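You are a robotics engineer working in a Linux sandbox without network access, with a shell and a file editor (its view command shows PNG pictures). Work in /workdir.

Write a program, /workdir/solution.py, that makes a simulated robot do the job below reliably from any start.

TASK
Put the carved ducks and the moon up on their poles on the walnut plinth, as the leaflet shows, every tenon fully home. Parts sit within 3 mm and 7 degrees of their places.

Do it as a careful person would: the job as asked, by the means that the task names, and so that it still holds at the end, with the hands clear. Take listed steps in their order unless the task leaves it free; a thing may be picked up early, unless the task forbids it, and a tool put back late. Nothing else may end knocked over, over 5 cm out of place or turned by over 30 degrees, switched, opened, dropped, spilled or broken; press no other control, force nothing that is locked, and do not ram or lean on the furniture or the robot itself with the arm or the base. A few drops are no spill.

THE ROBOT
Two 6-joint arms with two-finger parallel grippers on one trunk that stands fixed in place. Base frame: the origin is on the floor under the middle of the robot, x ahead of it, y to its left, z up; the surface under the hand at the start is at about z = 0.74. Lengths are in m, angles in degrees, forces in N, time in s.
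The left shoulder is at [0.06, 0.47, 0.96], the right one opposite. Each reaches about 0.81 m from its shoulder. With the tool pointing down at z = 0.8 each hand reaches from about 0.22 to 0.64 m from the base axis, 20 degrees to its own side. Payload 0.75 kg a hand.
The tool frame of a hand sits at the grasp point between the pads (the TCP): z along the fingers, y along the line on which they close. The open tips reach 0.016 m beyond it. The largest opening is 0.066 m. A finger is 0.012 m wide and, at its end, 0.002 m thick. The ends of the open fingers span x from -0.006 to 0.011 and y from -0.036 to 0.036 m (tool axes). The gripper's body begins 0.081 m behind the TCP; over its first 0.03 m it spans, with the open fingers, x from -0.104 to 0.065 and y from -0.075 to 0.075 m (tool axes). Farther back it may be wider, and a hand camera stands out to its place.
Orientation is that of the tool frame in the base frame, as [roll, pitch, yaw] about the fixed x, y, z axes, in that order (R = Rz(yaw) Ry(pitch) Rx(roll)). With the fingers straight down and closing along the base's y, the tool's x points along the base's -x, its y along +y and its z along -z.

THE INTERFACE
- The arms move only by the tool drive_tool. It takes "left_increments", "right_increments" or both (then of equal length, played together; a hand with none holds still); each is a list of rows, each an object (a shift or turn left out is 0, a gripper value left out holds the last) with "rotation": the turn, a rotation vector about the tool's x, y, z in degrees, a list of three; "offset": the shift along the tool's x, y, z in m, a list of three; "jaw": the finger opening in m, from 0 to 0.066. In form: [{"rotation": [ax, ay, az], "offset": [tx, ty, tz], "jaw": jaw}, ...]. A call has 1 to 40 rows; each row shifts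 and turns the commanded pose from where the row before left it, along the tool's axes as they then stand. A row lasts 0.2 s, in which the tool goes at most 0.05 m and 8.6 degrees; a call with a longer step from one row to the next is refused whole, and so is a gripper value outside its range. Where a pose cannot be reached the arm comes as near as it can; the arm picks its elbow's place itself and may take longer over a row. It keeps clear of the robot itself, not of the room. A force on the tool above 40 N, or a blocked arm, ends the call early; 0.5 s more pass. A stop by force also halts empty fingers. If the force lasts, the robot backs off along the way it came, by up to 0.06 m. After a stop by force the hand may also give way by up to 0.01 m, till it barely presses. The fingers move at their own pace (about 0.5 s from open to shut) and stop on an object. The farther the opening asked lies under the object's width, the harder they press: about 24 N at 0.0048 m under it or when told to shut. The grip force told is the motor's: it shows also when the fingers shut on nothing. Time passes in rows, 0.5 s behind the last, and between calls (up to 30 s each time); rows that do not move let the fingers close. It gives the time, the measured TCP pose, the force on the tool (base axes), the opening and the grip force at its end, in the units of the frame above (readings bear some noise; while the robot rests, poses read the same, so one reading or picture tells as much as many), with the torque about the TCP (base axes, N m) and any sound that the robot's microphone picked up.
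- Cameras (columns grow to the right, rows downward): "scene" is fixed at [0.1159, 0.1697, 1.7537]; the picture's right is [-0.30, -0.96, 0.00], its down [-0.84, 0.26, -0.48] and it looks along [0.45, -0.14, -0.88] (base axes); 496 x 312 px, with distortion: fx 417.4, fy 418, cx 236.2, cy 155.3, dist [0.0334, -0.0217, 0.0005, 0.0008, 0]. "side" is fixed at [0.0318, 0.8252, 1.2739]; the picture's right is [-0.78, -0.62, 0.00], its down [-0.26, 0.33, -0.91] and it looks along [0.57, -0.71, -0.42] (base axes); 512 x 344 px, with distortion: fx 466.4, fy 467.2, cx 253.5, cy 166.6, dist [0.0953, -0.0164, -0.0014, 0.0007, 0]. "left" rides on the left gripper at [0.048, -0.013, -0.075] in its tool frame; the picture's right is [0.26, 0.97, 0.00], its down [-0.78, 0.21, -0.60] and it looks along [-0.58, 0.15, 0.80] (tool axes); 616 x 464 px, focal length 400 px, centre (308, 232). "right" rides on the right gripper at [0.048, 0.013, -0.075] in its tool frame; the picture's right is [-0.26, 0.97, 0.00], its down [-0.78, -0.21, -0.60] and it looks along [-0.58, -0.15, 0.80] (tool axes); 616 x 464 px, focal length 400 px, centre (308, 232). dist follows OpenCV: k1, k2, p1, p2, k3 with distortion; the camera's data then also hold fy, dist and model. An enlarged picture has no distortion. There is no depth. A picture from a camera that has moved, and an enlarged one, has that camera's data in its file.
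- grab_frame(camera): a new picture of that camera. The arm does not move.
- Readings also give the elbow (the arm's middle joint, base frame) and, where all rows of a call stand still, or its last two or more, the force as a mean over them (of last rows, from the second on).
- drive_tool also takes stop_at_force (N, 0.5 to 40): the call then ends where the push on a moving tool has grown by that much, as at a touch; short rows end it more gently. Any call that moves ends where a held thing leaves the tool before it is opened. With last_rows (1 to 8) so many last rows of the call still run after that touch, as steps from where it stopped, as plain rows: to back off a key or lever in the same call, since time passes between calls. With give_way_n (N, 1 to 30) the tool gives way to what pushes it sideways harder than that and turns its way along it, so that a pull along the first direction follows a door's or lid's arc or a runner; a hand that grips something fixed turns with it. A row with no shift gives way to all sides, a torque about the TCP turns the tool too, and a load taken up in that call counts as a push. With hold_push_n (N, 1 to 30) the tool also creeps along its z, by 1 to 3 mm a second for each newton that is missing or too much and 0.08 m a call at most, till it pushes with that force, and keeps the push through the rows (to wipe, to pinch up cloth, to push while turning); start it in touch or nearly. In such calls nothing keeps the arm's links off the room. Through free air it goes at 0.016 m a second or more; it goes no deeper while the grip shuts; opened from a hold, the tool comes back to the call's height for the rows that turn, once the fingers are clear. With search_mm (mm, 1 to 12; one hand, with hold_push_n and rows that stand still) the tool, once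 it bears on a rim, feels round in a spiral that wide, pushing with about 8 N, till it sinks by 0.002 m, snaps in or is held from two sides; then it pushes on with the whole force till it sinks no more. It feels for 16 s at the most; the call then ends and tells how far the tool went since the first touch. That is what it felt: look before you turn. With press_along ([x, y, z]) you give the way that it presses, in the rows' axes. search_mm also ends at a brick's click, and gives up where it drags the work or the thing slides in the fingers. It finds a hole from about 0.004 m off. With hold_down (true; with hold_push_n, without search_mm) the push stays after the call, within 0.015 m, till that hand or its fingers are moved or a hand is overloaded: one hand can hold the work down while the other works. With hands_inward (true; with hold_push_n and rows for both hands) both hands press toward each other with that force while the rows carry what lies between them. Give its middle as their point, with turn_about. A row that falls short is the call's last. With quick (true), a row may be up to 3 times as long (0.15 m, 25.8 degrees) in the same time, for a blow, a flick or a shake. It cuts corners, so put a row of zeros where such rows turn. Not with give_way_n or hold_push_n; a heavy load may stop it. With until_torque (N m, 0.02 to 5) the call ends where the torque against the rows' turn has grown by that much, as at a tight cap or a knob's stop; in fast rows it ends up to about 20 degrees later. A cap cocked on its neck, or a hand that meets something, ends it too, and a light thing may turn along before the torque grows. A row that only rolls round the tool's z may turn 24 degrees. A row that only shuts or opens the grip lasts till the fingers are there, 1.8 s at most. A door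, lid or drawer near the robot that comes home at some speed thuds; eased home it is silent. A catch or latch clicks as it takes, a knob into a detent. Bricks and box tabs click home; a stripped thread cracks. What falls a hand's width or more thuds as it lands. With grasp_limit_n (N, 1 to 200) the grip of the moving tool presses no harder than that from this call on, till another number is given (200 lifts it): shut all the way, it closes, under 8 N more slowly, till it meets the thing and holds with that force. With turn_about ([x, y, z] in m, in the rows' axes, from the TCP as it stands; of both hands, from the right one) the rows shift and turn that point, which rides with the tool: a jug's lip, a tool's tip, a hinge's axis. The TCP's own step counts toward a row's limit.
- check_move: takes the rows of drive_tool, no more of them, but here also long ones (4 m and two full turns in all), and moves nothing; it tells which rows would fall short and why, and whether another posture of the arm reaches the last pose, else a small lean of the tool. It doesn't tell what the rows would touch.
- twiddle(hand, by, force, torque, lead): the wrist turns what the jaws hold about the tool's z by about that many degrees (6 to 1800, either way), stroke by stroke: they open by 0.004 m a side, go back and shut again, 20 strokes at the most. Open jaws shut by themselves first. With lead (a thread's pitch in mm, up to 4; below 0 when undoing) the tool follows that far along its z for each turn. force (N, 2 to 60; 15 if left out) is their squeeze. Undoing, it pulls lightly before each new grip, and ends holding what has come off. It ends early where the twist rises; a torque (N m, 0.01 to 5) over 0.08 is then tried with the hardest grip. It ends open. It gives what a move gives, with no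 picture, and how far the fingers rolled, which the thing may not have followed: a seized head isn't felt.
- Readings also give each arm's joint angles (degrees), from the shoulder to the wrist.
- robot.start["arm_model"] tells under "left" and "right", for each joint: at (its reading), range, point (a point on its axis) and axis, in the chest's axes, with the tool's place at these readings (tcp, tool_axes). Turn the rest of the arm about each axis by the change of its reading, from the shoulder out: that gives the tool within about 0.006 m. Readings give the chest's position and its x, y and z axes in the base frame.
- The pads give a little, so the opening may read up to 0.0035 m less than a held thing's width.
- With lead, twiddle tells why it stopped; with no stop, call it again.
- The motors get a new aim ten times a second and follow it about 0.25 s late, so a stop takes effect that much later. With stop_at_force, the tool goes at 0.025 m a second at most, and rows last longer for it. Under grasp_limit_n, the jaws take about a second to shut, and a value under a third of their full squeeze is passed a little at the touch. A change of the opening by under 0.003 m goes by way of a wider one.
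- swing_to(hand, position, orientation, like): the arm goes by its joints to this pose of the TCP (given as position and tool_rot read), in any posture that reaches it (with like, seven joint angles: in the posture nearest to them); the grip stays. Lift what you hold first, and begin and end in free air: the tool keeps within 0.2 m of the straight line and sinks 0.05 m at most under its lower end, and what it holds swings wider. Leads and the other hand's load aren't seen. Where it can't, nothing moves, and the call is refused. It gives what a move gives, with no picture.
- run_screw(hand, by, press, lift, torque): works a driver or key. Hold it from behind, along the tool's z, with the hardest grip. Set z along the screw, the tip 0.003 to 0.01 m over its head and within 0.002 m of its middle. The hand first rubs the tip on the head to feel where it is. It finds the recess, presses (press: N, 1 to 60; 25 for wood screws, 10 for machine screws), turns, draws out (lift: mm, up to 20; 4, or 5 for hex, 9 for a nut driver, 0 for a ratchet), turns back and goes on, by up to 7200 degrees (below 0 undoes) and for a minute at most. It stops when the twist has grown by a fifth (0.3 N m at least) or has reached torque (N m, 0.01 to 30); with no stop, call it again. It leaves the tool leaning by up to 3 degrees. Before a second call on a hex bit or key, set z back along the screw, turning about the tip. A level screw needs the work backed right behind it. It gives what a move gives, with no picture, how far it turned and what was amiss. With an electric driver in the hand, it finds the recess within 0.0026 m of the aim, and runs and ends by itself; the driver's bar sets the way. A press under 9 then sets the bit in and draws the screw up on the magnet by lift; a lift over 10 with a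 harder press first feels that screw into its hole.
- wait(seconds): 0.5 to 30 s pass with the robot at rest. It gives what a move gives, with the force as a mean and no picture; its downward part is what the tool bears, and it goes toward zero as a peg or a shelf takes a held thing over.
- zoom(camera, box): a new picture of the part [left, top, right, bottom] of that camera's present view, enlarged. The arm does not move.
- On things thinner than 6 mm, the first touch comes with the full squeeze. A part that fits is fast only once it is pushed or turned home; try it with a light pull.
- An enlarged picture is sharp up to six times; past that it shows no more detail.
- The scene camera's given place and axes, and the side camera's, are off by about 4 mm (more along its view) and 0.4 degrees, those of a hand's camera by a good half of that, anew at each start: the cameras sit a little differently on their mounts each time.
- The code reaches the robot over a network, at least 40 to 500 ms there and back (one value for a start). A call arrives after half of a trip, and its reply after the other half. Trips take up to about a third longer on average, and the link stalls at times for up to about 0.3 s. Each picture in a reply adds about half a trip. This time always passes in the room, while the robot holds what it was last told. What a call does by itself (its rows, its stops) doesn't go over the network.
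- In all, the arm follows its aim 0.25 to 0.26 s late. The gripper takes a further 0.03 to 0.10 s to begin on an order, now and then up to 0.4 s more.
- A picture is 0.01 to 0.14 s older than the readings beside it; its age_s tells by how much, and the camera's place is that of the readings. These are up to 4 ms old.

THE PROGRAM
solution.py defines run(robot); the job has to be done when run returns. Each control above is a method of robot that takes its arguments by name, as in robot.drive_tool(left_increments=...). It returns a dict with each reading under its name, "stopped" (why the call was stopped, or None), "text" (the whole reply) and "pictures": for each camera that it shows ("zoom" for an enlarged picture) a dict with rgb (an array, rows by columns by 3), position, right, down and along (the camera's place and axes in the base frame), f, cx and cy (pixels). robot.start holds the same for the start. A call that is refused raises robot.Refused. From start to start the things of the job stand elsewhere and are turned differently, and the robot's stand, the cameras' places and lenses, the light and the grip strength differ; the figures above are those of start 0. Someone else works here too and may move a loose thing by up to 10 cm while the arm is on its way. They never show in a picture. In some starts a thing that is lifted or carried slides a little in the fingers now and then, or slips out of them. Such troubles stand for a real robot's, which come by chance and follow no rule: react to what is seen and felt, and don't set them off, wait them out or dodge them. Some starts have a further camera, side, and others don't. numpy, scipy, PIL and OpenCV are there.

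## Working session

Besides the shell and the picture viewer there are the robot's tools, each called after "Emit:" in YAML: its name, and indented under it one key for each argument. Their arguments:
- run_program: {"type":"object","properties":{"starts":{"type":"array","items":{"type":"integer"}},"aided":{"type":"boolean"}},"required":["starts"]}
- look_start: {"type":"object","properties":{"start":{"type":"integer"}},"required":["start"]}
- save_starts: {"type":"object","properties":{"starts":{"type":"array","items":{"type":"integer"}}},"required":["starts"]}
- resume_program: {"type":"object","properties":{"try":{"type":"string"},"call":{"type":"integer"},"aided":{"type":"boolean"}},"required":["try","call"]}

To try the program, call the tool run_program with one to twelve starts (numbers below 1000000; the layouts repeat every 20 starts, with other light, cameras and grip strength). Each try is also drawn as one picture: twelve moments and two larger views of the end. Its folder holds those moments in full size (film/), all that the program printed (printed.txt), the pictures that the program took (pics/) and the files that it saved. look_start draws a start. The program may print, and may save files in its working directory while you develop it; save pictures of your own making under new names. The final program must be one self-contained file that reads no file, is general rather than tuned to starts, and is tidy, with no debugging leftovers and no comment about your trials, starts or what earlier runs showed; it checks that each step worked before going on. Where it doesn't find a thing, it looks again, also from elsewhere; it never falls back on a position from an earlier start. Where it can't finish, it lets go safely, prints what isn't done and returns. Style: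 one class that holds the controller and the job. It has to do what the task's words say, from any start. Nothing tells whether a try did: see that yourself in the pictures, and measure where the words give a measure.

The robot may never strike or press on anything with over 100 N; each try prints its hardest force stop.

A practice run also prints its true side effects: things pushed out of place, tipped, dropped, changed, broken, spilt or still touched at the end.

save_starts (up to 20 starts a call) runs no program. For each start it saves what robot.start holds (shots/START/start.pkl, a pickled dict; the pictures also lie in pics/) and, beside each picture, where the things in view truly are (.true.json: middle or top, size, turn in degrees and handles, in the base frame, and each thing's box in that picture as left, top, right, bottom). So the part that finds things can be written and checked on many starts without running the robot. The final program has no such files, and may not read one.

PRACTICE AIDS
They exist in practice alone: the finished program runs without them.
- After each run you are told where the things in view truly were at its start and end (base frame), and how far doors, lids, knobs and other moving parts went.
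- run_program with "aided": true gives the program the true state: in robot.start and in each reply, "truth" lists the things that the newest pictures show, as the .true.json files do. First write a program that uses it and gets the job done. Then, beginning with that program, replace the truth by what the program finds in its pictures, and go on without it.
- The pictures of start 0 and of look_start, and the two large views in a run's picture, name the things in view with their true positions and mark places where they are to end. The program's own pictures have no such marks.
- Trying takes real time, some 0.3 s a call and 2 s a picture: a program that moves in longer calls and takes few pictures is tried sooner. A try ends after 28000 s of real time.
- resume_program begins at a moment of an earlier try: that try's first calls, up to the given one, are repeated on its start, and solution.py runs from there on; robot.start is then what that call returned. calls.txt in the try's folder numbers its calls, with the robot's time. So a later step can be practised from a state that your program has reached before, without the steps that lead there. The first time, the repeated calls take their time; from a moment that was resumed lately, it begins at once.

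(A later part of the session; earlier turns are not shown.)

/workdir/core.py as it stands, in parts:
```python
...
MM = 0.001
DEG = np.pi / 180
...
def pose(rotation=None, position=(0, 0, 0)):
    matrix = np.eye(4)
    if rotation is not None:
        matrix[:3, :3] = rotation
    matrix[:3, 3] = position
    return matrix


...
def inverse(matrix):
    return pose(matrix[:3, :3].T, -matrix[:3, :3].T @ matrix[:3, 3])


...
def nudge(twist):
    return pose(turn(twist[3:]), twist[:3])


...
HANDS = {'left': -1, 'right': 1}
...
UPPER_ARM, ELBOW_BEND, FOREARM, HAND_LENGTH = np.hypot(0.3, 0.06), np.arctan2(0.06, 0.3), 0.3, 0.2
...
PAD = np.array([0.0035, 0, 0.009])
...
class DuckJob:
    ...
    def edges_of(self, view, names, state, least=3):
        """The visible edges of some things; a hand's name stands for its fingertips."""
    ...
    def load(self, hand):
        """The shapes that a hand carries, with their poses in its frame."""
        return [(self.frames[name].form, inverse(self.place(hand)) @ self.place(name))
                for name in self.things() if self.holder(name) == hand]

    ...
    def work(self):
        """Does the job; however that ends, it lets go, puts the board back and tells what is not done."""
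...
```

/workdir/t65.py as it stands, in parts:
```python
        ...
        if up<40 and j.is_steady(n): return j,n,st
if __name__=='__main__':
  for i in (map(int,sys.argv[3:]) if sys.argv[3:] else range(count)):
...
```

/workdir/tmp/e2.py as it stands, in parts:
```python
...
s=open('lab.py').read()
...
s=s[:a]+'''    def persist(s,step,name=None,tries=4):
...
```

View /workdir/tmp/a.png

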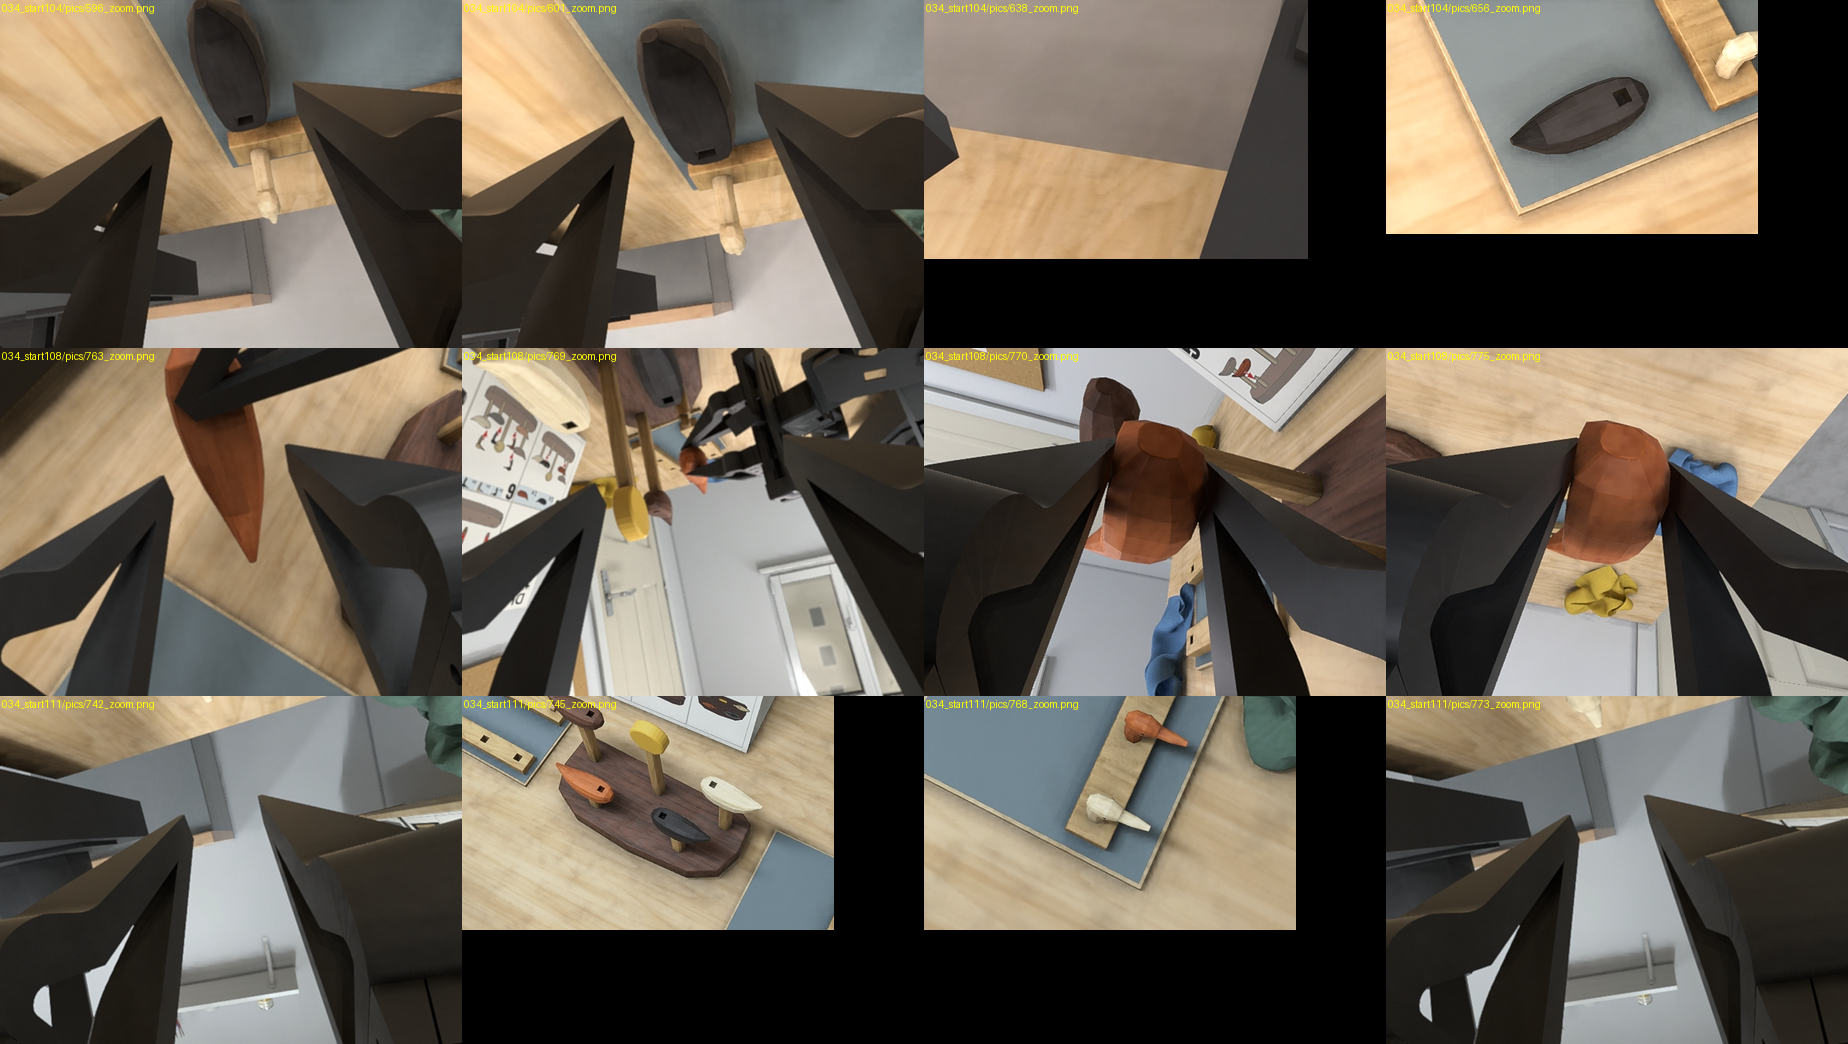

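```bash
cd /workdir; cat > t69.py <<'E'
"sandbox with random joint offsets: least elbow bend per part, hand-overs, in-view waits"
from sand import *
import sys
class S2(Sand):
    cur='survey'
    def __init__(s,st):
        super().__init__(st%20,False); s.b={}; s.takes={}; s.blind=[]; g=s.g=np.random.default_rng(st)
        for h in HANDS: s.state[s.frames[h+' offsets'].at]=g.normal(0,1,6)*[.5,.7,1,2,2,2]*DEG
    def follow(s,h,stations,**k):
        b=min((q[2]-ELBOW_BEND)/DEG for q in stations); key=s.cur+('/w' if getattr(s,'w',0) else '')+'/'+h[0]; s.b[key]=min(s.b.get(key,99),b)
        return super().follow(h,stations,**k)
    def watch(s,*a,**k):
        s.w=1; r=super().watch(*a,**k); s.w=0; return r
    def install(s,n): s.cur=n; super().install(n); s.cur='end'
    def take(s,n,h,g):
        s.takes[n]=s.takes.get(n,0)+1; super().take(n,h,g)
        f=s.frames[n]; P=pose(None,PAD); f.base=P@nudge(s.g.normal(0,1,6)*[MM,0,MM,.5*DEG,2*DEG,1*DEG])@inverse(P)@f.base
    def see(s,names,cameras,*a,**k):
        if len(names)==1 and len(cameras)==1 and not s.edges_of(s.lenses[cameras[0]],names,s.state,10): s.blind.append(names[0])
        super().see(names,cameras,*a,**k)
if __name__=='__main__':
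  for st in sys.argv[1:]:
    j=S2(int(st)); j.work(); print(st,' '.join(f'{k}:{v:.0f}' for k,v in j.b.items() if v<23),'|',{n:c for n,c in j.takes.items() if c>2},j.blind,flush=True)
E
export OMP_NUM_THREADS=1 OPENBLAS_NUM_THREADS=1; (timeout 570 python3 t69.py 0 1 2 3 4 5 6 7 8 9 > tmp/o1.txt & timeout 570 python3 t69.py 10 11 12 13 14 15 16 17 18 19 > tmp/o2.txt; wait); cat tmp/o1.txt tmp/o2.txt | grep -v "All parts"
```

```text
0 longest pole/l:20 moon/w/r:19 | {} []
1 walnut head/r:19 walnut head/w/r:23 | {'walnut head': 4} []
2 longest pole/l:22 long pole/l:23 black head/w/r:20 | {} []
3 longest pole/l:16 pale head/r:20 | {'pale body': 3} []
4 moon/w/r:21 | {'black body': 4} []
5 longest pole/l:14 moon/w/r:20 walnut body/w/r:20 | {} []
6 longest pole/l:17 long pole/l:22 walnut body/l:17 | {'cherry body': 4} []
7 longest pole/l:13 moon/l:18 walnut body/l:21 walnut head/w/r:20 | {'black body': 3} []
8  | {} []
10 moon/l:23 moon/w/r:23 walnut body/r:16 pale head/r:23 | {'black head': 3} []
11 longest pole/l:15 moon/l:23 walnut body/l:22 black head/w/r:17 end/r:16 | {'cherry body': 4} []
12 longest pole/l:13 | {} []
13 walnut head/w/r:17 | {} []
14 pale body/r:20 moon/w/r:23 walnut body/r:19 walnut body/w/r:16 cherry body/w/r:18 pale head/r:15 | {} []
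15 longest pole/l:21 walnut body/l:15 walnut body/w/r:21 cherry body/w/r:22 | {'cherry body': 4, 'black head': 3} []
16 cherry body/l:21 | {'black body': 3} []
17 longest pole/l:13 moon/w/r:16 walnut body/r:18 walnut head/w/r:20 | {'black body': 3} []
18 longest pole/l:23 black head/w/r:18 | {} []
```

```bash
cd /workdir; cat > t70.py <<'E'
import pickle,glob,numpy as np
from core import *
R=[]
for f in glob.glob('runs/0[123]*/data.pkl'):
    fh=open(f,'rb')
    while True:
        try: d=pickle.load(fh)
        except Exception: break
        if isinstance(d,dict) and 'q' in d and 'F' in d: R.append(((d['q'][2]-ELBOW_BEND)/DEG,np.linalg.norm(d['F'])))
R=np.array(R); print(len(R))
for a,b in zip((0,12,14,16,18,20,23,26,30,40,60),(12,14,16,18,20,23,26,30,40,60,180)):
    m=R[(R[:,0]>=a)&(R[:,0]<b),1]
    if len(m): print(a,b,len(m),np.percentile(m,[50,90,100]).round(1))
E
python3 t70.py
```

```text
12571
12 14 2 [10.5 13.8 14.7]
14 16 5 [15.6 17.5 18.4]
16 18 9 [11.9 15.8 18.6]
18 20 24 [ 8.6 17.5 18.1]
20 23 53 [12.4 18.  21.9]
23 26 64 [ 9.9 16.8 20.7]
26 30 144 [ 9.6 16.7 20.2]
30 40 875 [ 7.4 15.2 19. ]
40 60 2385 [ 5.  12.1 21. ]
60 180 9010 [ 4.   8.7 37.6]
```

```bash
cd /workdir; cmp solution.py tmp/solution_034.py && echo same; wc -l solution.py src/*.py; ls
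```

```text
same
  1908 solution.py
   151 src/a_geometry.py
   201 src/b_shapes.py
   124 src/b_tkinds.py
    99 src/c_vision.py
   302 src/d_filter.py
   174 src/e_motion.py
   122 src/e_plan.py
   155 src/e_route.py
   208 src/f_search.py
   265 src/g_hands.py
   107 src/h_job.py
  3816 total
__pycache__
b2.py
bundle.py
core.py
dbg.py
dev.py
dry.py
ed.py
eng.py
fing.py
fing2.py
grip.py
grip6.py
jerr.py
kin.py
lab.py
mk.sh
mont.py
ov.py
params.json
pics
plan1.py
plot.py
rect.py
rs.py
runs
sand.py
shapes.py
shots
show.py
solution.py
src
start0
t1.py
t10.py
t11.py
t12.py
t13.py
t14.py
t15.py
t16.py
t17.py
t2.py
t3.py
t4.py
t5.py
t6.py
t60.py
t61.py
t62.py
t63.py
t64.py
t65.py
t66.py
t67.py
t68.py
t69.py
t7.py
t70.py
t8.py
t9.py
tmp
views.py
wrap.py
```

```bash
cd /workdir; cat src/e_motion.py src/e_plan.py
```

```text
    # ------------------------------------------------------------ moving

    def drive(self, hand, stations, jaw=None, pace=1.0):
        """Takes the arm's aim through some sets of joint angles."""
        path, steps = [self.aim[hand]], []
        for end in stations:
            count, longest = 1, np.inf
            while longest > 1:
                part = np.linspace(path[-1], end, count + 1)
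                tools = [arm_links(hand, joints).tool for joints in part]
                twists = [twist_of(inverse(a) @ b) for a, b in zip(tools, tools[1:])]
                longest = max(*np.linalg.norm(np.reshape(twists, (-1, 2, 3)), axis=2).max(0) / [0.045, 8.3 * DEG],
                              np.abs(part[1] - part[0]).max() / (10 * DEG)) / pace
                count = int(count * longest) + 1
            path, steps = path + list(part[1:]), steps + twists
        rows = [{'offset': step[:3].tolist(), 'rotation': (step[3:] / DEG).tolist()} for step in steps]
        if jaw is not None:
            rows[0]['jaw'] = jaw
        for first in range(0, len(rows), 40):
            self.take_in(self.robot.drive_tool(**{f'{hand}_increments': rows[first:first + 40]}))
            stopped = self.reply['stopped'] or 'out of reach' in self.reply['text']
            self.aim[hand] = self.angles[hand] + SAG if stopped else path[min(first + 40, len(rows))]
            name = self.held(hand)
            if name and self.opening(hand) < 5 * MM:
                self.stand(name, 3, 3)
                raise Setback(f'the {name} slipped out of the fingers')
            if stopped:
                raise Setback(f'the {hand} arm was stopped on its way')

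    def follow(self, hand, stations, **options):
        """Takes the arm itself through some joint readings: the aim leads by what sag and friction take."""
        aims, start, lead = [], self.angles[hand], self.aim[hand] - self.angles[hand] - SAG
        for end in stations:
            before, lead = lead, np.where(np.abs(end - start) > 0.01 * DEG, FRICTION * np.sign(end - start), lead)
            if np.abs(lead - before).max() > 0.1 * DEG:
                aims.append(start + SAG + lead)
            aims.append(end + SAG + lead)
            start = end
        self.drive(hand, aims, **options)
        self.aim[hand] = self.angles[hand] + SAG + lead

    def solve(self, hand, tool):
        """The joint readings at which the hand truly has this pose, or None."""
        joints = posture(hand, tool)
        return None if joints is None else joints - self.joint_error(hand, self.state)

    def trace(self, hand, tools):
        """The joint readings along a list of poses."""
        stations = [self.solve(hand, tool) for tool in tools]
        if any(joints is None for joints in stations):
            raise Setback('a place is out of reach')
        return stations

    def glide(self, hand, tool, step=0.01, **options):
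        self.follow(hand, self.trace(hand, line(self.place(hand), tool, step)), **options)

    def settle(self, hand, tool, way, tolerance, tries=7):
        """Comes to a pose with every joint already turning as the next move, along way, will need."""
        wanted, onward = self.trace(hand, [tool, shifted(tool, way * 5 * MM)])
        sense = np.where(onward - wanted > -0.01 * DEG, 1, -1)
        for tried in range(tries):
            before = self.place(hand)[:3, 3] - tool[:3, 3]
            self.follow(hand, [wanted - sense * 0.3 * DEG, wanted - sense * 0.15 * DEG, wanted])
            miss = self.place(hand)[:3, 3] - tool[:3, 3]
            if np.linalg.norm(miss - way * (miss @ way) / 2) < tolerance * (1 + 0.3 * tried):
                break
            blocked = miss @ way < min(before @ way + 0.5 * MM, -MM)
            if tried and blocked and way @ self.reply[f'{hand}_contact_force'] < -13:
                return self.glide(hand, shifted(self.place(hand), miss * (tried + 1)))

    def relax(self, hand):
        """Takes the strain off the joints, so that the arm does not creep."""
        if np.abs(self.aim[hand] - self.angles[hand] - SAG).max() > 0.02 * DEG:
            self.drive(hand, [self.angles[hand] + SAG])
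            self.aim[hand] = self.angles[hand] + SAG
            return True
        return False

    def set_jaws(self, hand, width):
        self.drive(hand, [self.aim[hand]], jaw=width)

    # ------------------------------------------------------------ looking

    def look(self, cameras, around=None, radius=0.06):
        """Takes the pictures first and then studies them; tells the best fit of each thing."""
        if not any([self.relax(hand) for hand in HANDS]):
            self.take_in(self.robot.wait(seconds=0.5))
        self.views = []
        for camera in cameras:
            close = around is None or np.linalg.norm(self.place(f'{camera} camera')[:3, 3] - around) < 0.17
            self.views.append(self.picture(camera, None if close else around, radius))
        for name in self.things():
            if self.frames[name].parent in HANDS:
                self.loosen(name, [0.6, 0.3, 0.6], [1, 1.5, 1], self.place(self.holder(name)) @ pose(None, PAD))
            elif self.frames[name].parent == 'table':
                self.loosen(name, [0.15, 0.15, 0], [0, 0, 0.05])
        return self.study_all()

    def agreement(self, name, results):
        """How well a thing fits some views: the best one; if it is held, those of the hands, its own foremost."""
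        hand = self.holder(name)
        shares = {view.camera: found[name] for view, found in results if name in found}
        near = [shares[camera] for camera in (hand, *HANDS) if camera in shares]
        return np.mean(near) if hand and near else max(shares.values(), default=0)

    def study_all(self):
        results = [(view, self.study(view)) for view in self.views]
        return {name: self.agreement(name, results) for name in self.things()}

    def recall(self, name, share):
        """Seeks a thing that fits poorly near its known place in the last pictures; tells how well it fits then."""
        hand, base = self.holder(name), self.base_of(name)
        orders = [[view] for view in self.views]
        if hand:
            pads, near = self.place(hand) @ pose(None, PAD), [view for view in self.views if view.camera in HANDS]
            trials = [(base, 3, 8, pads), (base, [7, 1, 7], [5, 22, 5], pads), (base, 4, 20, pads)]
            orders = list(permutations(near))
        else:
            trials = [(base, [8, 8, 0], [0, 0, 6], None)] if base in BASES else []
            if name != base or not trials:
                trials.append((name, 0.3, 1.5, None) if self.is_seated(name)
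                              else (name, [6, 6, 2], [4, 4, 6], pose(None, self.middle(name))))
        before = best = self.state, self.cov
        for (loose, *doubt), views in product(trials, orders):
            self.state, self.cov = before[0].copy(), before[1].copy()
            self.loosen(loose, *doubt)
            names = [other for other in self.things() if self.base_of(other) == base] if loose == base else [name]
            found = self.agreement(name, [(view, self.measure(view, names)) for view in views])
            if found > max(SURE, share + 0.04):
                share, best = found, (self.state, self.cov)
            if share > (PLAIN if hand else SURE):
                break
        self.state, self.cov = best
        if best is not before:
            self.study_all()
        return share

    def orient_moon(self):
        """Tells by the last pictures where the foot of the moon is, which is round but for that."""
        frame, hub = self.frames['moon'], pose(None, UP * MOON_CENTRE * MM)
        here, cov = frame.base @ nudge(self.state[frame.at]), adjoint(hub) @ spread(1, [2, 5, 2]) @ adjoint(hub).T
        bases = [here @ hub @ pose(turn([0, angle * DEG, 0])) @ inverse(hub) for angle in range(0, 360, 15)]
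        scores = [self.weigh('moon', frame.parent, base, cov) + (base is bases[0]) for base in bases]
        self.reset('moon', frame.parent, bases[np.argmax(scores)], cov)
        self.study_all()

    def missing(self, names, cameras, around=None, radius=0.06):
        """Looks, and tells which of the named things are not where the filter has them."""
        shares = self.look(cameras, around, radius)
        lacking = [name for name in names if shares[name] < (CLEAR if self.holder(name) else SURE)
                   and self.recall(name, shares[name]) < FAIR]
        if 'moon' in self.strays & set(names) - set(lacking) and not self.is_seated('moon'):
            self.orient_moon()
        return lacking

    def see(self, names, cameras, around=None, radius=0.06):
        for name in self.missing(names, cameras, around, radius):
            if self.frames[name].parent == 'table':
                self.mistakes.append((name, self.middle(name), self.place(name)[:3, 2]))
            raise Setback(f'the {name} is not where it was')

    def weigh(self, name, parent, base, cov):
        """Puts a thing at a place on trial, and tells how well it fits the last pictures there."""
        self.reset(name, parent, base, cov)
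        return sum(self.refine(view, [name], self.state, (2, 1, 0.6)).score for view in self.views)

    def tone_of(self, view, name):
        """The colour of a thing just inside its outline."""
        relative = inverse(self.place(f'{view.camera} camera')) @ self.place(name)
        edges = outline_of(self.frames[name].form, relative, view)
        inside = (edges.pixels - edges.normal * edges.scale[:, None] * 2.5 * MM)[edges.rim]
        columns, rows = np.clip(np.round(inside), 0, view.size - 1).astype(int).T
        return np.median(view.tones[rows, columns], axis=0)

    # ------------------------------------------------------------ keeping clear

    def limbs(self, hand, joints, opening=None):
        """The shapes of an arm at these joint readings, with their poses."""
        links = arm_links(hand, joints + self.joint_error(hand, self.state))
        width = round((self.opening(hand) if opening is None else opening) / MM)
        return [(finger_shape(width), links.tool), (knuckle_shape(width), links.tool),
                (self.wrists[hand], links.tool), (self.link, links.fore)]

    def load(self, hand):
        """The shapes that a hand carries, with their poses in its frame."""
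        return [(self.frames[name].form, inverse(self.place(hand)) @ self.place(name))
                for name in self.things() if self.holder(name) == hand]

    def obstacles(self, hand=None, but=None):
        """All that stands in the room; for a given hand also the other arm with its load."""
        found = [(self.slab, self.place('table')), (self.trunk, pose())]
        found += [(form, shifted(where, -UP * min(self.leeway, give))) for form, where, give in self.fences]
        found += [(self.frames[name].form, self.place(name)) for name in self.things()
                  if name != but and self.holder(name) in (None, OTHER.get(hand))]
        return found + (self.limbs(OTHER[hand], self.angles[OTHER[hand]]) if hand else [])

    def travel(self, hand, goal, jaw=None, pace=1.0):
        """Goes to a set of joint readings by a way that keeps off everything."""
        obstacles, load, start = self.obstacles(hand), self.load(hand), self.angles[hand]

        def room(joints):
            limbs = self.limbs(hand, joints, max(jaw or 0, self.opening(hand)))
            return gap_between(limbs + [(form, limbs[0][1] @ where) for form, where in load], obstacles)

        ends = [(arm_links(hand, joints).tool, room(joints)) for joints in (start, goal)]

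        def free(a, b):
            count = int(np.abs(b - a) @ [0.8, 0.8, 0.5, 0.2, 0.2, 0.1] / 0.025) + 2
            for share in self.chance.permutation(np.arange(1, count + 1) / count):
                joints = a + (b - a) * share
                position = arm_links(hand, joints).tool[:3, 3]
                if room(joints) < min(0.025, *(min(gap - MM, 0.6 * gap) + 0.08 * np.linalg.norm(position - tool[:3, 3])
                                               for tool, gap in ends)):
                    return False
            return True

        def onward(joints, toward):
            tool, size = arm_links(hand, joints).tool, self.chance.uniform(0.04, 0.18)
            if self.chance.random() < 0.3:
                return joints + (toward - joints) * self.chance.uniform(0.3, 1) * [self.chance.random(), 0, 0, 1, 1, 1]
            inward, back = self.chance.uniform(-0.2, 0.8, 2)
            way = UP + inward * unit(shoulder_of(hand) - tool[:3, 3]) - back * tool[:3, 2]
            found = posture(hand, shifted(tool, size * (way + self.chance.normal(0, 0.2, 3))))
            if found is None or ease_of(found) < 0 or np.abs(found - joints).max() > 60 * DEG:
                return joints + size * np.array([0, -2 - 2 * inward, 3 * inward, 0, 0, 0])
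            return found

        def height(chain):
            return arm_links(hand, chain[-1]).tool[2, 3]

        def shortened(way):
            for index in range(len(way) - 2, 0, -1) if len(way) > 3 else ():
                if free(way[index - 1], way[index + 1]):
                    del way[index]
            return way

        def detours():
            trees = [[start]], [[goal]]
            for attempt in range(400):
                mine, theirs = trees[attempt % 2], trees[1 - attempt % 2]
                chain = max((mine[index] for index in self.chance.integers(len(mine), size=2)), key=height)
                node = onward(chain[-1], theirs[0][0])
                if len(chain) < 6 and ease_of(node) > -2 and free(chain[-1], node):
                    mine.append(chain + [node])
                    nearest = min(theirs, key=lambda chain: np.abs(chain[-1] - node)[1:3].sum())
                    for other in (nearest, max(theirs, key=height)):
                        if free(node, other[-1]):
                            yield shortened((mine[-1] + other[::-1])[::1 - 2 * (attempt % 2)])
                            trees = [[start]], [[goal]]
                            break

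        def exposure(way):
            """A load is best carried low and over open ground."""
            offsets = np.array([arm_links(hand, joints).tool[:3, 3] - OPEN_GROUND
                                for a, b in zip(way, way[1:]) for joints in np.linspace(a, b, 8)])
            return np.mean((np.linalg.norm(offsets * [1, 0.4, 0], axis=1) + 0.6 * offsets[:, 2]) ** 2)

        ways = [[start, goal]] if free(start, goal) else list(islice(detours(), 5 if load else 1))
        if not ways:
            raise Setback(f'no free way was found for the {hand} arm')
        self.follow(hand, min(ways, key=exposure)[1:] + [goal], jaw=jaw, pace=pace)
        if load:
            self.leeway = 0

    def park(self, hand):
        self.travel(hand, self.solve(hand, pose(attitude(0, 10), [0.27, -0.47 * HANDS[hand], 1.03])))

    def watch(self, hand, target, names, rise=30, distance=0.25):
        """Brings a hand's camera to where it best sees some things around a point; tells whether it could."""
        mount, options = self.frames[f'{hand} camera'].base, []
        sight = unit(np.array([0, -0.36, 1]))
        for heading, tilt, roll in product(range(-135, 136, 15), range(-15, 106, 15), (0, 180)):
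            rotation = attitude(heading, tilt, 0, roll)
            ray = rotation @ mount[:3, :3] @ sight
            steep = np.arcsin(-ray[2]) / DEG
            for far in distance * np.array([1, 1.3, 1.6, 2.0]) if abs(steep - rise) < 25 else ():
                joints = self.solve(hand, pose(rotation, target - rotation @ carry(mount, sight * far)))
                if joints is not None and ease_of(joints) > 0:
                    cost = (abs(steep - rise) / 40 + np.log(far / distance)
                            + 0.1 * np.abs(joints - self.angles[hand]).sum() + self.whim * self.chance.random())
                    options.append((cost, joints))
        obstacles, here, ranked = self.obstacles(hand), self.angles[hand], []
        for cost, joints in sorted(options, key=lambda option: option[0]):
            if gap_between(self.limbs(hand, joints, OPEN), obstacles, 0.05) >= 0.05:
                self.angles[hand] = joints
                found = self.edges_of(self.lenses[hand], names, self.state, 0)
                self.angles[hand] = here
                shown = [np.sum(np.linalg.norm(carry(self.place(name), edges.local) - target, axis=1) < 0.04)
                         for name, edges in found.items()]
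                ranked.append((cost - np.sum(np.log(np.r_[shown, np.zeros(len(names) - len(shown))] + 2)), joints))
                if len(ranked) == 25:
                    break
        if ranked:
            self.travel(hand, min(ranked, key=lambda option: option[0])[1], OPEN)
        return bool(ranked)
```

```bash
cd /workdir; cat src/g_hands.py
```

```text
    # ------------------------------------------------------------ taking and placing

    def approach(self, hand, tools, jaw=None):
        """Travels to the first of some poses that is within reach and free; an idle other arm makes room."""
        load = self.load(hand)
        reachable = [joints for joints in (self.solve(hand, tool) for tool in tools)
                     if joints is not None and ease_of(joints) > -2]
        if not reachable:
            raise Setback('a place is out of reach')
        rooms = [gap_between(limbs + [(form, limbs[0][1] @ where) for form, where in load], self.obstacles(), 0.02)
                 for limbs in (self.limbs(hand, joints, jaw) for joints in reachable)]
        goal, other = reachable[int(np.argmax(rooms))], OTHER[hand]
        if not self.load(other) and gap_between(self.limbs(hand, goal), self.limbs(other, self.angles[other]),
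                                                0.08) < 0.08:
            self.withdraw(other)
        self.travel(hand, goal, jaw)

    def grasp(self, name, hand, hold):
        """Shuts a hand on a thing that stands, lies or is held by the other hand."""
        def goal(back=0.0):
            return backed(self.place(name) @ hold.pose, back)

        giver = self.holder(name)
        cameras = [hand, giver] if giver else [hand]
        waits = ((0.06, 0), (0.05, 0.03), (0.09, 0), (0.03, 0.07), (0.08, 0.05), (0.05, 0.11), (BACK_OFF, 0))
        self.approach(hand, [shifted(goal(back), UP * up) for back, up in waits], min(hold.width + SPARE, OPEN))
        self.see([name], cameras)
        self.travel(hand, *self.trace(hand, [goal(BACK_OFF)]), pace=0.3)
        self.see([name], cameras)
        self.settle(hand, goal(0.025), goal()[:3, 2], 2 * MM)
        self.glide(hand, goal(0.004), pace=0.2)
        self.settle(hand, goal(), goal()[:3, 2], 0.8 * MM)
        self.relax(hand)
        self.set_jaws(hand, 0)
        if abs(self.opening(hand) + MM - hold.width) > 5 * MM:
            self.let_go(hand, hold.width)
            raise Setback(f'the fingers missed the {name}')
        self.attach(name, hand)

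    def take(self, name, hand, hold):
        """Takes a part over from the other hand, or lifts it, so slowly that its tenon takes nothing along."""
        giver, under, lift = self.holder(name), self.frames[name].parent, self.lift_for(name)
        self.grasp(name, hand, hold)
        if giver:
            self.let_go(giver)
        else:
            start = self.place(hand)
            for share, step in ((0.28, MM), (0.56, MM), (1, 5 * MM)):
                self.glide(hand, shifted(start, UP * lift * share), step)
            self.jostle(under)
        self.loosen(name, 1.5, 5)
        self.see([name], [hand, giver] if giver else [hand])
        if giver:
            self.withdraw(giver)

    def board_stroke(self, target):
        """The longest free shift of the board toward a point, with a grip that can go along; or None."""
        kind, where = self.kinds['board'], self.place('board')
        fellows = [(self.frames[name].form, self.place(name)) for name in ('plinth', 'rack')]
        shift = (target - where[:3, 3]) * [1, 1, 0]
        while np.linalg.norm(shift) > 0.02:
            if gap_between([(kind.form, shifted(where, shift))], fellows) > 0.002:
                ways = self.choices('board', [where], product(HANDS, kind.grips), self.obstacles(but='board'))
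                for way in ways:
                    way.shift, way.cost = shift, way.cost + self.onward_cost(way, shift, [(self.trunk, pose())])
                if cheapest(ways):
                    return cheapest(ways)[0]
            shift = shift * 0.85
        return None

    def slide_board(self, target):
        """Draws or pushes the duck board by its rail toward a point, as far as the way is free."""
        for _ in range(4):
            way = self.board_stroke(target)
            if not way:
                return
            self.grasp('board', way.hand, way.hold)
            where = self.place('board')
            self.glide(way.hand, shifted(self.place(way.hand), way.shift), pace=0.15)
            self.stand('board', 3, 3)
            self.board_drawn += (self.place('board') - where)[:3, 3]
            self.let_go(way.hand)
            self.see(['board'], [way.hand, 'scene'], self.middle('board'), 0.16)

    def top_of(self, name):
        """The point of a lying part's upper side that is about over its weight."""
        form, where = self.frames[name].form, self.place(name)
        core = np.argmin(np.linalg.norm(form.centres - form.middle.mean(0), axis=1))
        column = form.centres[core] + np.arange(0, 0.1, 0.3 * MM)[:, None] * where[2, :3]
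        return carry(where, column[depth_to(form.planes[core], column) < 0][-1])

    def rake_stroke(self, name):
        """A touch on a part's top and a free shift that brings it as near to open ground as may be."""
        form, where, top = self.frames[name].form, shifted(self.place(name), UP * 2 * MM), self.top_of(name)
        obstacles = self.obstacles(but=name)
        ways = self.choices(name, [pose(None, top)], product(HANDS, touches()), obstacles, 6, lift=LOW_LIFT)
        shifts = [turn(UP * angle * DEG) @ [length, 0, 0]
                  for length, angle in product((0.025, 0.05, 0.08, 0.12), range(0, 360, 15))]
        left = [np.linalg.norm((top + shift - OPEN_GROUND) * [1, 0.4, 0]) + 0.02 * self.whim * self.chance.random()
                for shift in shifts]
        for index in np.argsort(left)[:60] if ways else ():
            steps = np.linspace(0, shifts[index], int(np.linalg.norm(shifts[index]) / 0.012) + 2)[:0:-1]
            if all(gap_between([(form, shifted(where, step))], obstacles, MM) > -0.5 * MM for step in steps):
                for way in ways[:25]:
                    if all(self.onward_cost(way, step, obstacles) < np.inf for step in steps):
                        return way, shifts[index]
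        raise Setback(f'the {name} lies where the fingers cannot get at it')

    def rake(self, name):
        """Presses the shut fingertips on a part that no grip reaches, and draws it out."""
        def goal(height):
            return shifted(way.hold.pose, self.top_of(name) + UP * height)

        way, shift = self.rake_stroke(name)
        self.approach(way.hand, [backed(goal(0.005), back) for back in (0.06, 0.09, BACK_OFF)], MM)
        self.see([name], [way.hand])
        self.travel(way.hand, *self.trace(way.hand, [backed(goal(0.005), 0.02)]), pace=0.3)
        self.glide(way.hand, goal(0.005), pace=0.2)
        self.settle(way.hand, goal(0.004), -UP, MM)
        self.glide(way.hand, goal(-0.005), 0.003, pace=0.1)
        self.follow(way.hand, self.trace(way.hand, line(goal(-0.005), shifted(goal(-0.005), shift), 0.005)), pace=0.12)
        self.glide(way.hand, shifted(goal(LOW_LIFT), shift), pace=0.2)
        self.glide(way.hand, backed(self.place(way.hand)))
        self.suppose(name, 'table', shifted(self.place(name), shift))
        self.withdraw(way.hand)
        if not self.find(name):
            raise Setback(f'the {name} was lost from sight')

    def let_go(self, hand, width=0):
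        self.relax(hand)
        self.set_jaws(hand, min(max(width, self.opening(hand)) + SPARE, OPEN))
        self.glide(hand, backed(self.place(hand)))

    def holding(self, name, where):
        """The hand's pose that brings its part to a pose."""
        return where @ inverse(self.place(name)) @ self.place(self.holder(name))

    def lay_aside(self, name):
        """Lets a held part go on a free spot of the table, as low as its grip allows."""
        hand, kind, hold = self.holder(name), self.kinds[name], self.grip_on(name)
        resting = [turn(UP * yaw * DEG) @ rest @ twin[:3, :3]
                   for yaw, rest, twin in product(range(0, 360, 30), kind.rests, kind.twins)]
        hanging = [attitude(heading, tilt, 0, roll) @ hold.pose[:3, :3].T
                   for heading, tilt, roll in product(range(-90, 91, 30), (0, 30, 60), range(0, 360, 90))]
        for turns, height in ((resting, 1), (resting, 8), (resting, 16), (hanging, 2), (hanging, 20), (hanging, 45)):
            places = [spot(*point, height) @ lying(kind.form, rotation)
                      for point, rotation in product(OPEN_SPOTS, turns)]
            for way in self.choices(name, places, [(hand, hold)], self.obstacles(but=name), 1)[:1]:
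                self.approach(hand, [self.holding(name, shifted(way.where, UP * LIFT))])
                self.glide(hand, self.holding(name, way.where), pace=0.15)
                self.suppose(name, 'table', shifted(way.where, -UP * height * MM))
                self.let_go(hand)
                return self.withdraw(hand)
        raise Setback(f'the {name} cannot be laid down')

    def jostle(self, name):
        """Notes that a thing may have been pushed, and with it all that it stands on."""
        if self.is_seated(name):
            self.loosen(name, [0.1, 0.1, 0], [0.4, 0.4, 0.7])
            self.jostle(self.frames[name].parent)
        elif name != 'table':
            self.loosen(self.base_of(name), [0.8, 0.8, 0], [0, 0, 0.4])

    def home_of(self, name):
        """The place of a part on the plinth, free of the play in the joints under it."""
        return self.home_of(SEATS[name][0]) @ SEATS[name][1] if name in SEATS else self.place(name)

    def check_home(self, name):
        """Tells by the last pictures whether a part is fully home; if not, it counts as loose."""
        (support, seat), cov = SEATS[name], spread([0.15, 0.15, 1.2], [0.5, 0.5, 1])
        bases = [seat @ spot(z=height) for height in range(0, 15, 2)]
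        self.reset(name, support, max(bases, key=lambda base: self.weigh(name, support, base, cov)), cov)
        share = max(self.measure(view, [name]).get(name, 0) for view in self.views)
        if share < FAIR or (inverse(self.place(support) @ seat) @ self.place(name))[2, 3] > 0.9 * MM:
            self.attach(name, 'table')
            return False
        self.reset(name, support, seat, spread([0.15, 0.15, 0.1], [0.4, 0.4, 1]))
        self.study_all()
        return True

    def mount(self, name, twin):
        """Lines a held part up over its seat, lowers it home and lets it go."""
        hand, (support, seat) = self.holder(name), SEATS[name]
        joint, other = self.kinds[name].joint, OTHER[hand]

        def over(height, aside=0.0):
            where = pose(self.home_of(name)[:3, :3], carry(self.place(support) @ seat, UP * height)) @ twin
            return shifted(self.holding(name, where), aside)

        def miss():
            return (inverse(self.place(support) @ seat) @ self.place(name) @ inverse(twin))[:3, 3]

        def check(names, *more):
            self.see(names, [other, hand, *more], carry(self.place(support) @ seat, UP * 0.012), 0.05)

        def sinks(aim, below, steps):
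            for _ in range(steps):
                self.glide(hand, aim(), 0.003, pace=0.1)
                if miss()[2] < below:
                    return True
            return False

        def enters(trim):
            """A tenon that bears on the rim skids away from the shoulder, so it is aimed a little short."""
            short = unit((shoulder_of(hand) - self.middle(name)) * [1, 1, 0]) * MM
            self.glide(hand, over(joint + 0.009))
            self.settle(hand, over(joint + 0.0055), -UP, 2 * MM)
            check([name, support], *self.fixed)
            self.settle(hand, over(joint + 0.0035, short + trim), -UP, MM)
            entered = sinks(lambda: over(min(miss()[2], joint) - 0.003, 0.3 * short + trim), joint - 0.004, 6)
            self.jostle(support)
            if entered:
                sinks(lambda: over(-MM), 1.5 * MM, 3)
                check([name])
            return entered and miss()[2] < joint / 2 and np.linalg.norm(miss()[:2]) < 2.5 * MM

        def rise():
            for _ in range(3):
                if miss()[2] < joint + 0.003:
                    self.glide(hand, shifted(self.place(hand), UP * (joint + 0.009 - miss()[2])))
            check([name, support])

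        self.approach(hand, [over(LIFT + up) for up in (0.01, 0.02, 0)])
        self.watch(other, carry(self.place(support) @ seat, UP * 0.015), [support, name], 25)
        self.see([name, support], [other, hand])
        for reach in (0, 0, 0.8, 1, 1.2):
            if enters(turn(UP * self.chance.uniform(0, 360) * DEG)[0] * reach * MM):
                break
            rise()
        else:
            raise Setback(f'the {name} did not go into its seat')
        if abs(turn_of(inverse(self.home_of(name) @ twin) @ self.place(name))[2]) > 2 * DEG:
            self.glide(hand, self.holding(name, self.home_of(name) @ twin), pace=0.1)
            self.jostle(support)
        self.reset(name, support, seat, spread([0.15, 0.15, 1.2], [0.5, 0.5, 1]))
        self.jostle(support)
        self.let_go(hand)
        self.look([other, hand, *self.fixed], self.middle(name), self.frames[name].form.radius + 0.02)
        if not self.check_home(name):
            raise Setback(f'the {name} is not fully home')

    def install(self, name):
        """Brings a part from wherever it is to its seat, after what it is to stand on."""
        support, seat = SEATS[name]
        if support in self.undone():
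            if self.holder(name):
                self.lay_aside(name)
            self.install(support)
        if self.base_of(name) == 'board':
            self.slide_board(np.r_[BOARD_AT_HAND, self.place('board')[1:3, 3]])
        for _ in range(9):
            if self.is_seated(name):
                return
            way = self.route(name)
            if not way:
                self.rake(name)
            elif not self.holder(name):
                self.take(name, way.start.hand, way.start.hold)
            elif way.taker:
                self.approach(way.start.hand, [self.holding(name, way.where)])
                self.take(name, way.taker.hand, way.taker.hold)
            else:
                self.mount(name, inverse(self.place(support) @ seat) @ way.where)
        raise Setback(f'the {name} never came to a grip that suits its seat')
```

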